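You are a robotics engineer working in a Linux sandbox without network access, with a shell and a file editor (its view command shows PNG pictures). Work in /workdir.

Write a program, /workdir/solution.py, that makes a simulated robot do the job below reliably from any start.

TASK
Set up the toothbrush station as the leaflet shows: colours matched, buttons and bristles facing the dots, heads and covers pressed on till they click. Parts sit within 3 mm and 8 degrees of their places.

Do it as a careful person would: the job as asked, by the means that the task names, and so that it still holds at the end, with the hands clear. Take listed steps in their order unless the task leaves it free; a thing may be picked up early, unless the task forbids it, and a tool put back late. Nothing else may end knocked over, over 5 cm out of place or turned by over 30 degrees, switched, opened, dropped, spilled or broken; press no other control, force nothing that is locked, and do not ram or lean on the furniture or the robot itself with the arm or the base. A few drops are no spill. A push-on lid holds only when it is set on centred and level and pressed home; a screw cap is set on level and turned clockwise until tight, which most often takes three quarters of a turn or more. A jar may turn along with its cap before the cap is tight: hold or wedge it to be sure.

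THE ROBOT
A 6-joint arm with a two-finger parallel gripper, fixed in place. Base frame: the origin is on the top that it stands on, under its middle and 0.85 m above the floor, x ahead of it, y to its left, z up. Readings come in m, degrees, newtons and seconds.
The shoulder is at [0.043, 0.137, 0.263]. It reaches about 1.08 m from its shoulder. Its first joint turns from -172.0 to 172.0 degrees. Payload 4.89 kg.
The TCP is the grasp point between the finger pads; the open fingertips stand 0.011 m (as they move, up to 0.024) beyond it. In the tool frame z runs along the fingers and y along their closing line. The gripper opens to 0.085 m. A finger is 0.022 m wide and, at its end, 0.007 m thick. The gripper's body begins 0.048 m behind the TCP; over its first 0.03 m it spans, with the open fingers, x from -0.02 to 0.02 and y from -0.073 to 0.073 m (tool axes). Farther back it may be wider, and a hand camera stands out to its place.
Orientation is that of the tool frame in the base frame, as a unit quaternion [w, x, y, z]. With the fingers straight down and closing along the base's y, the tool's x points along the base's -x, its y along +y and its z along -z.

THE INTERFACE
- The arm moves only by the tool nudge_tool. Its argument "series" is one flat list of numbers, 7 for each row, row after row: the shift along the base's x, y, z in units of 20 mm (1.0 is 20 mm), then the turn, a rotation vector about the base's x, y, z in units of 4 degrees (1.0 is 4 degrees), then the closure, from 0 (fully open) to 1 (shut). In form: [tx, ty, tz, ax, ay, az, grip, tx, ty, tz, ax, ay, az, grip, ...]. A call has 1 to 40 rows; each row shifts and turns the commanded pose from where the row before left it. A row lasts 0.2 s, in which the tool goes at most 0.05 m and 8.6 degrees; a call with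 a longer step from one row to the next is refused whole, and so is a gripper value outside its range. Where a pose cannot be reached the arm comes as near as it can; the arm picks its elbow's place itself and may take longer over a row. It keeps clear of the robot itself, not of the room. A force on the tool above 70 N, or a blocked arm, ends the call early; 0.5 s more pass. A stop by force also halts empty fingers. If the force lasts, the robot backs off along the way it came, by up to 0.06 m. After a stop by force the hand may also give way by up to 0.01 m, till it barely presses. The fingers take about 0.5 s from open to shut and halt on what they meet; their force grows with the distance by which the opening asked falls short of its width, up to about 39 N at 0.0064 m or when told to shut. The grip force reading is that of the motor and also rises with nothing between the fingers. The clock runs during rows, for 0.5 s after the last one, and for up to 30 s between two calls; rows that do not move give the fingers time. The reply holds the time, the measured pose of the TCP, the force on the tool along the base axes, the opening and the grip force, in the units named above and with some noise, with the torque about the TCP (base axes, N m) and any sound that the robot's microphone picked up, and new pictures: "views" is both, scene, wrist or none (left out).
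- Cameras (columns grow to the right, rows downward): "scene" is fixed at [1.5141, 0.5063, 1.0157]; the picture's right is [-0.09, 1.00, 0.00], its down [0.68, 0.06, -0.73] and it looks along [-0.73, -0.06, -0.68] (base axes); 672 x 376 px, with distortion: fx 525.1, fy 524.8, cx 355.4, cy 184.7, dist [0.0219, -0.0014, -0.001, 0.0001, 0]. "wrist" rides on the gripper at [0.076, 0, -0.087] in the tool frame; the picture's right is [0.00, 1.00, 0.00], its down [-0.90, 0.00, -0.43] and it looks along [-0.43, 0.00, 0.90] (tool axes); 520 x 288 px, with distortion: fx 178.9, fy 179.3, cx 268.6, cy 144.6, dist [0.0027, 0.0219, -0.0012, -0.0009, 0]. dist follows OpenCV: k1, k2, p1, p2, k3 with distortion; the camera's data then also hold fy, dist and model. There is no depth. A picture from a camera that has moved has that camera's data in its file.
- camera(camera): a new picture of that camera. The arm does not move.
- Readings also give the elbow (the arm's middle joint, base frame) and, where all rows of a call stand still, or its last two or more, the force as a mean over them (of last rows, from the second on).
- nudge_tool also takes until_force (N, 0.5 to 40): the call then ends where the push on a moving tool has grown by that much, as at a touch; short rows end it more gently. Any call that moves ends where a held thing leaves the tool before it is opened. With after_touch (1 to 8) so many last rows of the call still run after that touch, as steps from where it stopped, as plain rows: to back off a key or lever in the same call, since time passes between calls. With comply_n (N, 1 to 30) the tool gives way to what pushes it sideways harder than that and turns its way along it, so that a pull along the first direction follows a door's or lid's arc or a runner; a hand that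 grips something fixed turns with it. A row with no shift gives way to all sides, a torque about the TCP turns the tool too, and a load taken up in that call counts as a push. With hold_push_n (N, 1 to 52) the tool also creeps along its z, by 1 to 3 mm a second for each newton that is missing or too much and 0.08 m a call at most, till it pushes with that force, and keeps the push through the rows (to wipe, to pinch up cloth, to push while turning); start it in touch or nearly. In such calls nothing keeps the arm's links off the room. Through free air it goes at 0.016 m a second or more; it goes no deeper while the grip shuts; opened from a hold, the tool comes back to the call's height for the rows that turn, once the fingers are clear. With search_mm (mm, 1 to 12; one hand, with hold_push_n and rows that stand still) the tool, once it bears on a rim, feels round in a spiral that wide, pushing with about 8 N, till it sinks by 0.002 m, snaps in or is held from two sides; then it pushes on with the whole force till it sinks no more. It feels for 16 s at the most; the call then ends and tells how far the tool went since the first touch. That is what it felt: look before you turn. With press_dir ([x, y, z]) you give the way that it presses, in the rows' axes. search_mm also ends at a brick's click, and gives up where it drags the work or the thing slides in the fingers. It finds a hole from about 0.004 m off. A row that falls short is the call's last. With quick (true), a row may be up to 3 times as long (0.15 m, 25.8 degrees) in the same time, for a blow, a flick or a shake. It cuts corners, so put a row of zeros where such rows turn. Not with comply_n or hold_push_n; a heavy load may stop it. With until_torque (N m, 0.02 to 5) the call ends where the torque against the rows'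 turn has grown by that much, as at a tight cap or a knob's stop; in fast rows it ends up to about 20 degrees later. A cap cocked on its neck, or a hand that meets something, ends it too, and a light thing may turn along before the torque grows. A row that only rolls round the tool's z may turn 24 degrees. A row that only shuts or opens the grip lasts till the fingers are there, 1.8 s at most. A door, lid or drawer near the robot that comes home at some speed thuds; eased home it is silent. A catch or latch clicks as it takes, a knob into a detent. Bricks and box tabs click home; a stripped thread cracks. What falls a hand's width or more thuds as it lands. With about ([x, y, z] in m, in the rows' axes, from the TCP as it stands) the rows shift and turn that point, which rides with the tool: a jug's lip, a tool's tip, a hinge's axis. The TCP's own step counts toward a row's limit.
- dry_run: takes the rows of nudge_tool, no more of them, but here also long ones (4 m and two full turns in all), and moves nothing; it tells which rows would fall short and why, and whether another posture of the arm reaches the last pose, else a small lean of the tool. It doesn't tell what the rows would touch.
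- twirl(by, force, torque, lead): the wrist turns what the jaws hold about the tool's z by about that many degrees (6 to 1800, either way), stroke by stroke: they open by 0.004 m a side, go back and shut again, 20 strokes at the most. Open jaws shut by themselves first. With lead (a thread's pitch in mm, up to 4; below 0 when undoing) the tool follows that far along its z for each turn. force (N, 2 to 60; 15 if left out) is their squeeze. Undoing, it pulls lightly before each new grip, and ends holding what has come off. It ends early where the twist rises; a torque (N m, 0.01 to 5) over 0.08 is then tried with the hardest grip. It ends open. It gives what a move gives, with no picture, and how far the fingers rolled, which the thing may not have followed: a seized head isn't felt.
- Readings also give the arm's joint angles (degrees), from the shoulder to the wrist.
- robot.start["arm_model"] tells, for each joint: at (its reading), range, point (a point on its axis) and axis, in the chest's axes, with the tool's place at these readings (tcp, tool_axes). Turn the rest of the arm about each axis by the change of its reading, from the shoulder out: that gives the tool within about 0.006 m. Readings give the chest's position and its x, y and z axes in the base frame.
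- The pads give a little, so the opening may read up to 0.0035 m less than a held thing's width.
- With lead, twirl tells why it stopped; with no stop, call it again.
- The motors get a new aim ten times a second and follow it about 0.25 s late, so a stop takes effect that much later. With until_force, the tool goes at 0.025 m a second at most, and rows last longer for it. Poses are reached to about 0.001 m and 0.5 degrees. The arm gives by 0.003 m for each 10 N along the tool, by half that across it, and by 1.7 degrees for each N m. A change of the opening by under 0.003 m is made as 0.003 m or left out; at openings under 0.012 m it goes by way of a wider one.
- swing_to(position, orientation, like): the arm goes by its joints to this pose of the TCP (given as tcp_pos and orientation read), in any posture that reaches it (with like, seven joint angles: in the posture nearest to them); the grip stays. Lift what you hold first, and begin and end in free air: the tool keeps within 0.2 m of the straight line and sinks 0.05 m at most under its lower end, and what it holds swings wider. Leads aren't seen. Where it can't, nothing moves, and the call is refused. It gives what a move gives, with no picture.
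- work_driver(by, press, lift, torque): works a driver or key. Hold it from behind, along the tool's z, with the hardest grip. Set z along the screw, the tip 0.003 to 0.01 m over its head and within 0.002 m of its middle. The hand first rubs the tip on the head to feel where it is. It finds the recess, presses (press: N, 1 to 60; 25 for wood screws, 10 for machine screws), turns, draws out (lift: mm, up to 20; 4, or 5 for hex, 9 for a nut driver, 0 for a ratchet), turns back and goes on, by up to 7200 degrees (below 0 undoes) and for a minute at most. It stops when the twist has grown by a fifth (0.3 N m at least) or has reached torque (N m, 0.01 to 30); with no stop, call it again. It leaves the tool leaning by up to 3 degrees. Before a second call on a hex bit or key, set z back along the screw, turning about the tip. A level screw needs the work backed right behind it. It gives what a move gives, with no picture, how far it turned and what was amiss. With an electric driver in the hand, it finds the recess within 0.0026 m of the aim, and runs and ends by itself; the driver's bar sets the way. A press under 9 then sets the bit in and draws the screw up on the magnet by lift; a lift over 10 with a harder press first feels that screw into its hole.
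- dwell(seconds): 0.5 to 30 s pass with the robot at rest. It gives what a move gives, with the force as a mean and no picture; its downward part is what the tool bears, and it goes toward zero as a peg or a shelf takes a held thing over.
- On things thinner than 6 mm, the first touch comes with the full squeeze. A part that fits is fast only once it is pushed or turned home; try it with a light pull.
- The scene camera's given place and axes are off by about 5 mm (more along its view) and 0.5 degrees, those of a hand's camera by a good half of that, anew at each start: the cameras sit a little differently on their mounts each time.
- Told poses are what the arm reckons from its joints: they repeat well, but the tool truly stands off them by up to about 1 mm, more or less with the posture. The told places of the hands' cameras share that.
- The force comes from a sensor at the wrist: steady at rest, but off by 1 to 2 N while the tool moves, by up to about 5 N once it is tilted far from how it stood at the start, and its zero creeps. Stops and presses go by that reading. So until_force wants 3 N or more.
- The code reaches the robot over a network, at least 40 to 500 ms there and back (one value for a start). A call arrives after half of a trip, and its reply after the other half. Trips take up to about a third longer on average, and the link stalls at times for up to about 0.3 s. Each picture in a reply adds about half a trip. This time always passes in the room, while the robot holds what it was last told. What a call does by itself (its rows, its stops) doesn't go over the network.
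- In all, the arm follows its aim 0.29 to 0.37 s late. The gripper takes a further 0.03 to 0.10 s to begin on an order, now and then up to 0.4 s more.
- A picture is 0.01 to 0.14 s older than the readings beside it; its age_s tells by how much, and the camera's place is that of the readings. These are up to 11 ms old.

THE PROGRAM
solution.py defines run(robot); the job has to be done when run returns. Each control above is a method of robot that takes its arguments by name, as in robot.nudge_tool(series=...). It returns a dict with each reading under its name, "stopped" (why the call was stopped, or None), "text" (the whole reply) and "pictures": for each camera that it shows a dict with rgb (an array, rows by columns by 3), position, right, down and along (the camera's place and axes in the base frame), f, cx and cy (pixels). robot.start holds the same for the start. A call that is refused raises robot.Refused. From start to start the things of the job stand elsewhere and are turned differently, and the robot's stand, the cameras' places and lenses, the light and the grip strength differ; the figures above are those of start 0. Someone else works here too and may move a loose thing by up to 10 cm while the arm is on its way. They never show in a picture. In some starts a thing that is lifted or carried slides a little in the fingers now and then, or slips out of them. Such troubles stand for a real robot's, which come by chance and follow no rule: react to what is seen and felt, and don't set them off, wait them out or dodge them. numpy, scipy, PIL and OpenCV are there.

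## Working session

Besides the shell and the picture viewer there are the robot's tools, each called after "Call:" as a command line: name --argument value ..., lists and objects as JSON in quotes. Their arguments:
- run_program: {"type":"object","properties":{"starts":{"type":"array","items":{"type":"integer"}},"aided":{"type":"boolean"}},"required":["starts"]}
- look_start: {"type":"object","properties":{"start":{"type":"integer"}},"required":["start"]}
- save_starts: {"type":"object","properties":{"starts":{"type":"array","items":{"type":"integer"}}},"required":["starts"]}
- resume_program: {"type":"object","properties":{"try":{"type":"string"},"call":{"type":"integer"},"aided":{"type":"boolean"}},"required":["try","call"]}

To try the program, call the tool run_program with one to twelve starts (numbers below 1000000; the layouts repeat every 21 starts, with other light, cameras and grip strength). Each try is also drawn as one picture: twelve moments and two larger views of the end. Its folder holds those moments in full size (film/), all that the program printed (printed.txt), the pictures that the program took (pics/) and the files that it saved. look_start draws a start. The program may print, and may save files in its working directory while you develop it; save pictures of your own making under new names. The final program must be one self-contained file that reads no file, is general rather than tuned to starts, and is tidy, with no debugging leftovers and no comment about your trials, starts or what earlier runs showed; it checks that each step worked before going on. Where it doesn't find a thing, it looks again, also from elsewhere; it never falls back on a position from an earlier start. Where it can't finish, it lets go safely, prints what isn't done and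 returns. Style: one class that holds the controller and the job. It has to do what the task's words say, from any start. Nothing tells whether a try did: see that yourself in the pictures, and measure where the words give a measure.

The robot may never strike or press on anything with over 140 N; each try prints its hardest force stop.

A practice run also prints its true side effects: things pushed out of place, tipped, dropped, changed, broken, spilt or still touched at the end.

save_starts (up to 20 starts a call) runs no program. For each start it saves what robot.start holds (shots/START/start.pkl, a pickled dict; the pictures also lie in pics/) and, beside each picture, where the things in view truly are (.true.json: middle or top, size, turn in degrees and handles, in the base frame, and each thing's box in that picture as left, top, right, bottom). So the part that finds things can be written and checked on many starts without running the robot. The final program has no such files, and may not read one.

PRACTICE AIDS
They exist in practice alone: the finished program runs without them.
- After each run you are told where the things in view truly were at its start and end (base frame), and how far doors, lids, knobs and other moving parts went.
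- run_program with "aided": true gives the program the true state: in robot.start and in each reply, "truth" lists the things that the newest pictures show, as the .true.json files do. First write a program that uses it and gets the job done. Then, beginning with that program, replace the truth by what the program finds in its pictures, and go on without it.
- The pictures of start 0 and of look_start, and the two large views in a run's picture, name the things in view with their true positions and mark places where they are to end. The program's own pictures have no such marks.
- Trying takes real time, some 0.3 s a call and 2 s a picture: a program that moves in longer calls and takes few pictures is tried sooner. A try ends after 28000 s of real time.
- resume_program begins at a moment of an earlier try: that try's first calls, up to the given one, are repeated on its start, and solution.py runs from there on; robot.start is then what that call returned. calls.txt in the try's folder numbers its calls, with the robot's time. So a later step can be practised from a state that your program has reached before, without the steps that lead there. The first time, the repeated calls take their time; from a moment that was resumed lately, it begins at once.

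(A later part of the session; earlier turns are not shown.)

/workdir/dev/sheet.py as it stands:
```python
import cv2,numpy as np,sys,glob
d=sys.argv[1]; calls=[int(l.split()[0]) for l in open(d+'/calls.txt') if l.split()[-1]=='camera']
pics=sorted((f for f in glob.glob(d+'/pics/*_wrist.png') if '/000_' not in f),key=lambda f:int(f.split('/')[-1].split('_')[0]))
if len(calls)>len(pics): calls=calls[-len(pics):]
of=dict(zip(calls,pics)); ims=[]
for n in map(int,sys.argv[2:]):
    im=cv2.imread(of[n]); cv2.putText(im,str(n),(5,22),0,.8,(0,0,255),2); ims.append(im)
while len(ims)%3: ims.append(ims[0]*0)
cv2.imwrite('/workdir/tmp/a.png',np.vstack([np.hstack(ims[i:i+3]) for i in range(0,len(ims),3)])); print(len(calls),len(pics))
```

View /workdir/runs/043_start211/film.png

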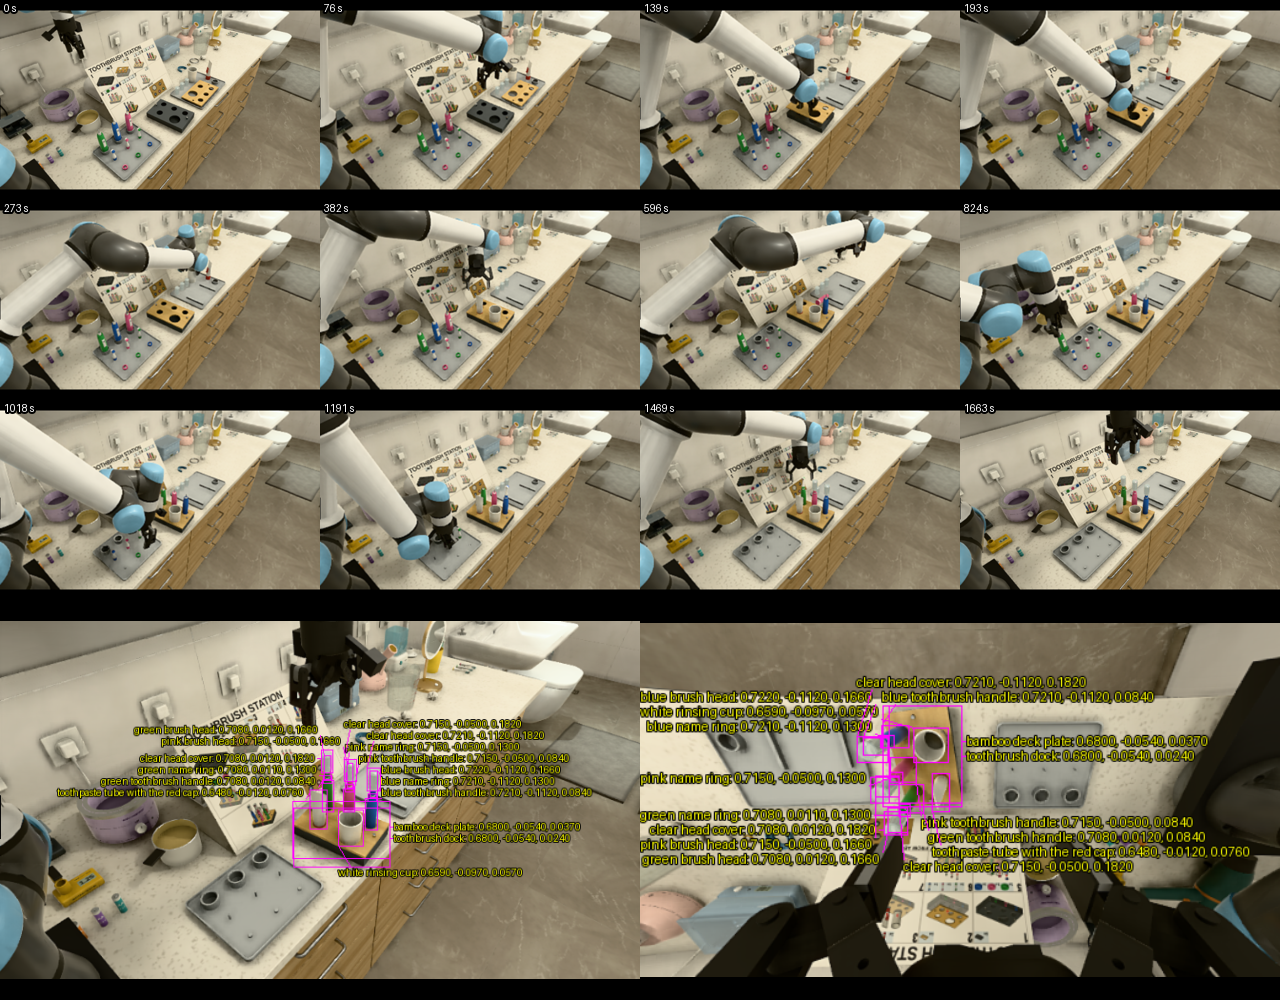

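View /workdir/runs/043_start217/film.png

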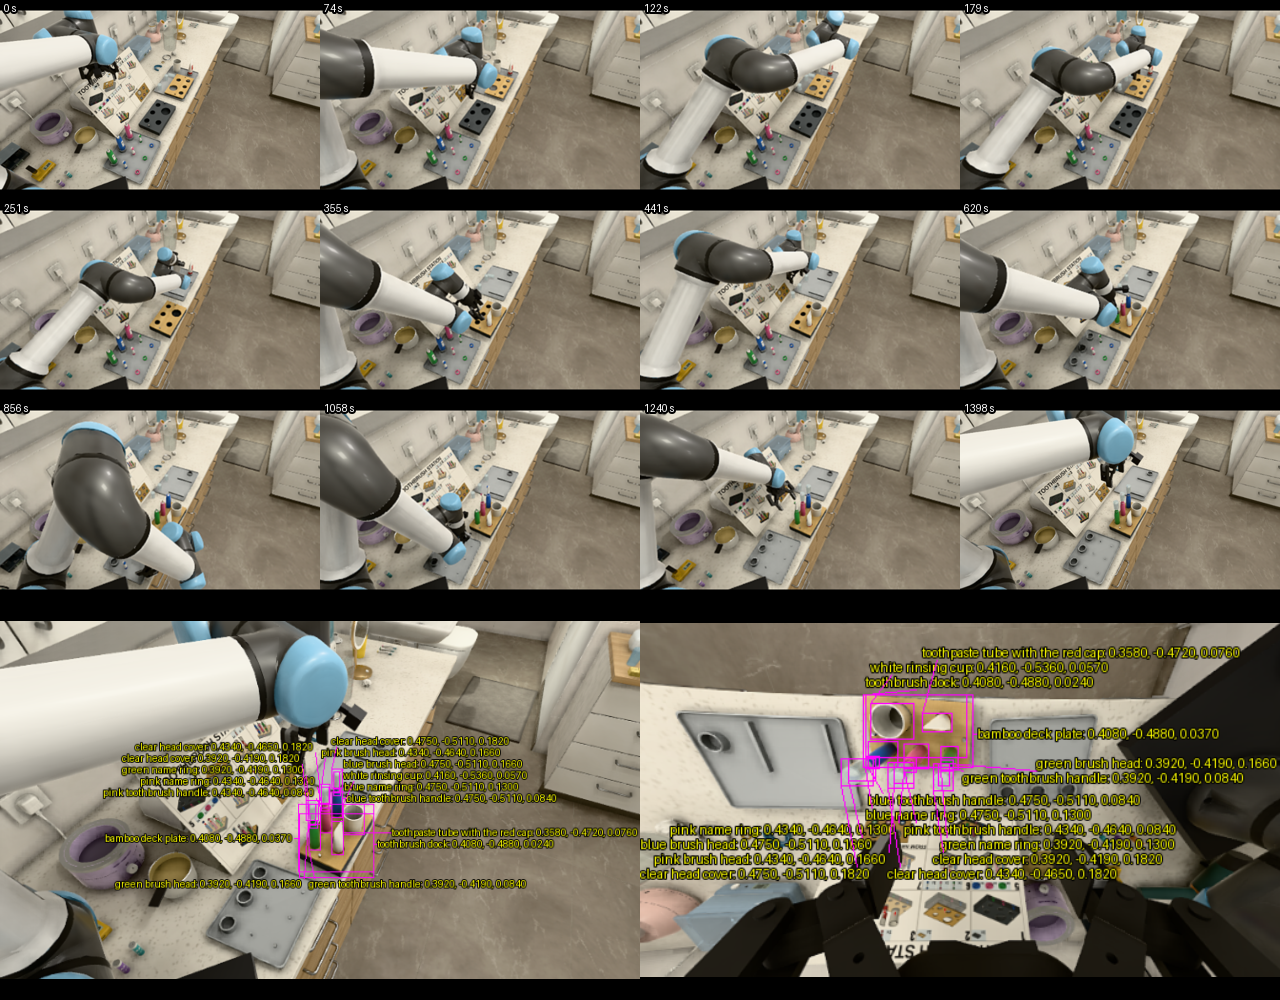

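```bash
cd /workdir; awk '{ if (NR>1 && NR>236 && NR<345) printf "%s:%s:%.0f ", $1, substr($4,1,1), $2}' runs/043_start211/calls.txt | fold -w 220; echo; python dev/sheet.py runs/043_start211 242 249 256 258 260 264 266 269 271 274; ls runs/043_start211/film
```

```text
237:c:522 238:n:529 239:c:529 240:n:532 241:n:538 242:c:538 243:n:541 244:n:543 245:n:546 246:n:547 247:n:549 248:n:551 249:c:552 250:n:560 251:n:562 252:n:565 253:n:567 254:n:569 255:n:574 256:c:574 257:n:583 258:c:583 
259:n:589 260:c:589 261:n:596 262:c:596 263:n:602 264:c:603 265:n:606 266:c:606 267:n:609 268:n:612 269:c:612 270:n:618 271:c:618 272:n:628 273:n:629 274:c:630 275:n:637 276:c:637 277:n:649 278:c:649 279:n:653 280:c:653 
281:n:662 282:c:663 283:n:665 284:c:666 285:n:677 286:n:682 287:c:683 288:n:685 289:n:687 290:n:690 291:n:692 292:n:694 293:n:696 294:c:696 295:n:703 296:c:704 297:n:706 298:n:708 299:n:711 300:n:712 301:n:714 302:n:716 
303:n:718 304:n:719 305:n:724 306:c:724 307:n:729 308:c:729 309:n:733 310:c:734 311:n:741 312:c:741 313:n:744 314:n:745 315:n:752 316:c:753 317:n:755 318:n:757 319:n:760 320:n:762 321:n:764 322:n:766 323:c:766 324:n:772 
325:c:772 326:n:774 327:n:776 328:n:779 329:n:781 330:n:783 331:n:784 332:n:786 333:n:790 334:c:790 335:n:794 336:c:794 337:n:801 338:c:801 339:n:810 340:c:810 341:n:813 342:n:821 343:c:821 344:n:824 
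177 177
00_0s.png
01_76s.png
02_139s.png
03_193s.png
04_273s.png
05_382s.png
06_596s.png
07_824s.png
08_1018s.png
09_1191s.png
10_1469s.png
11_1663s.png
```

View /workdir/tmp/a.png

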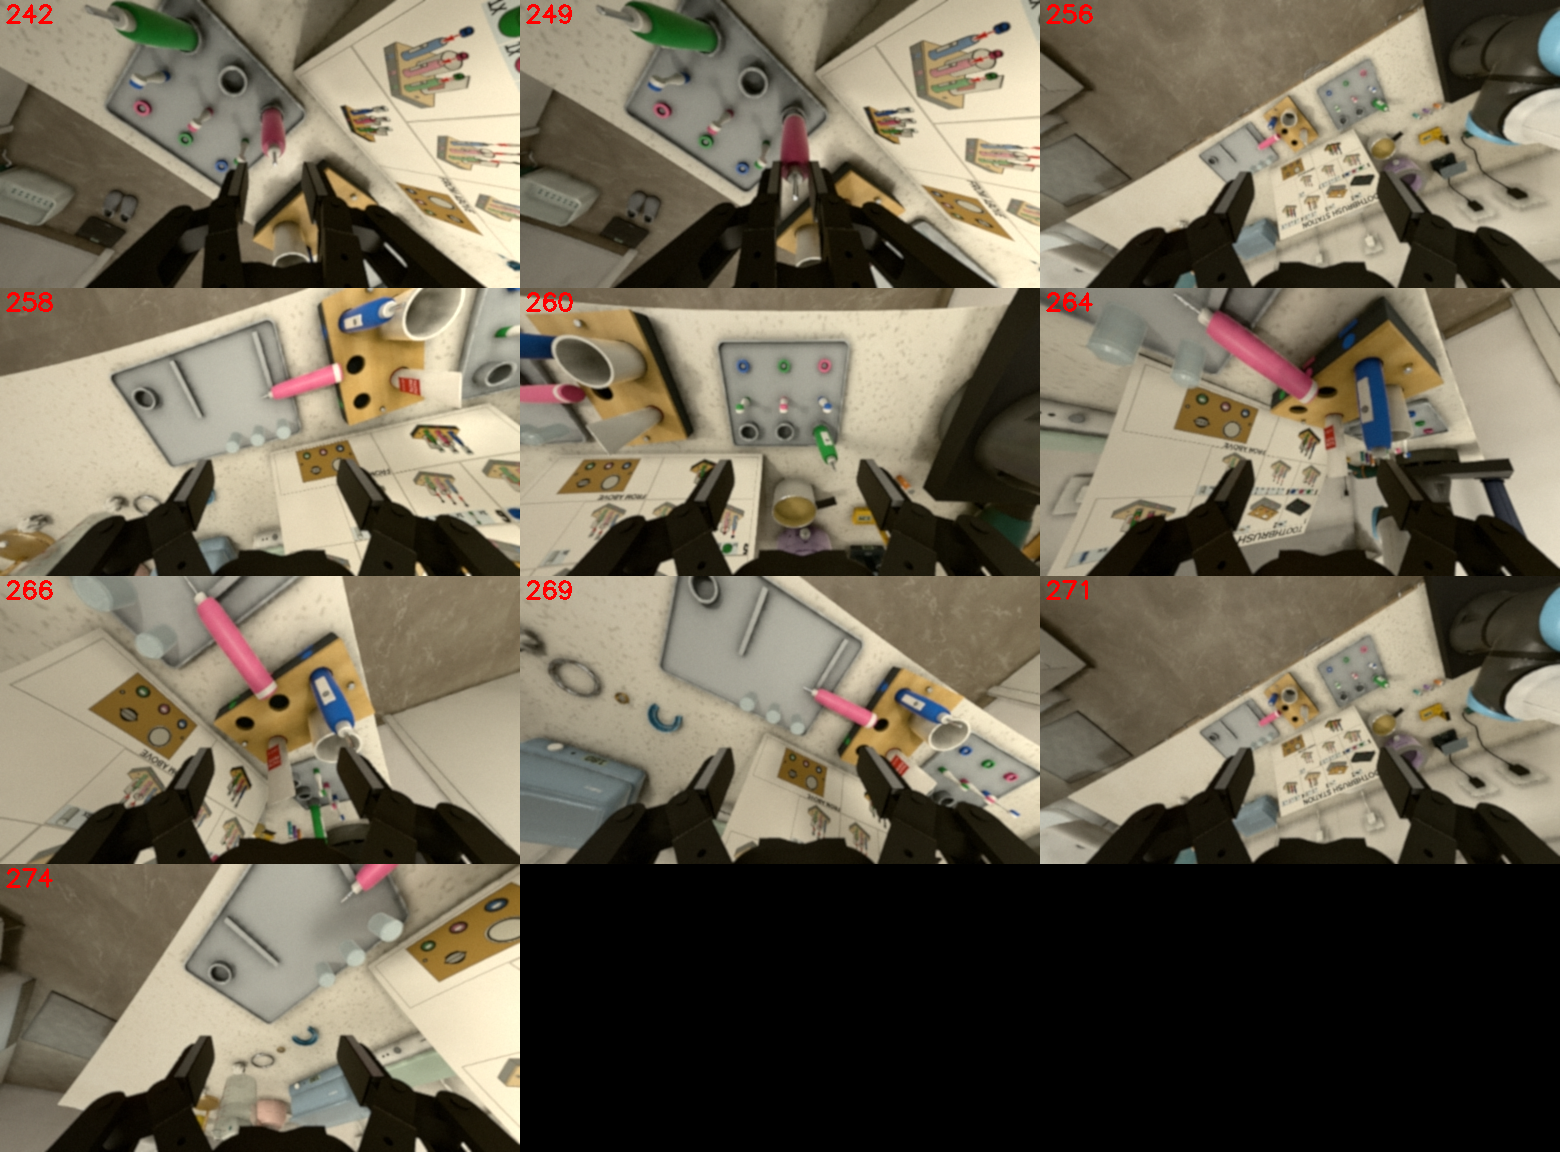

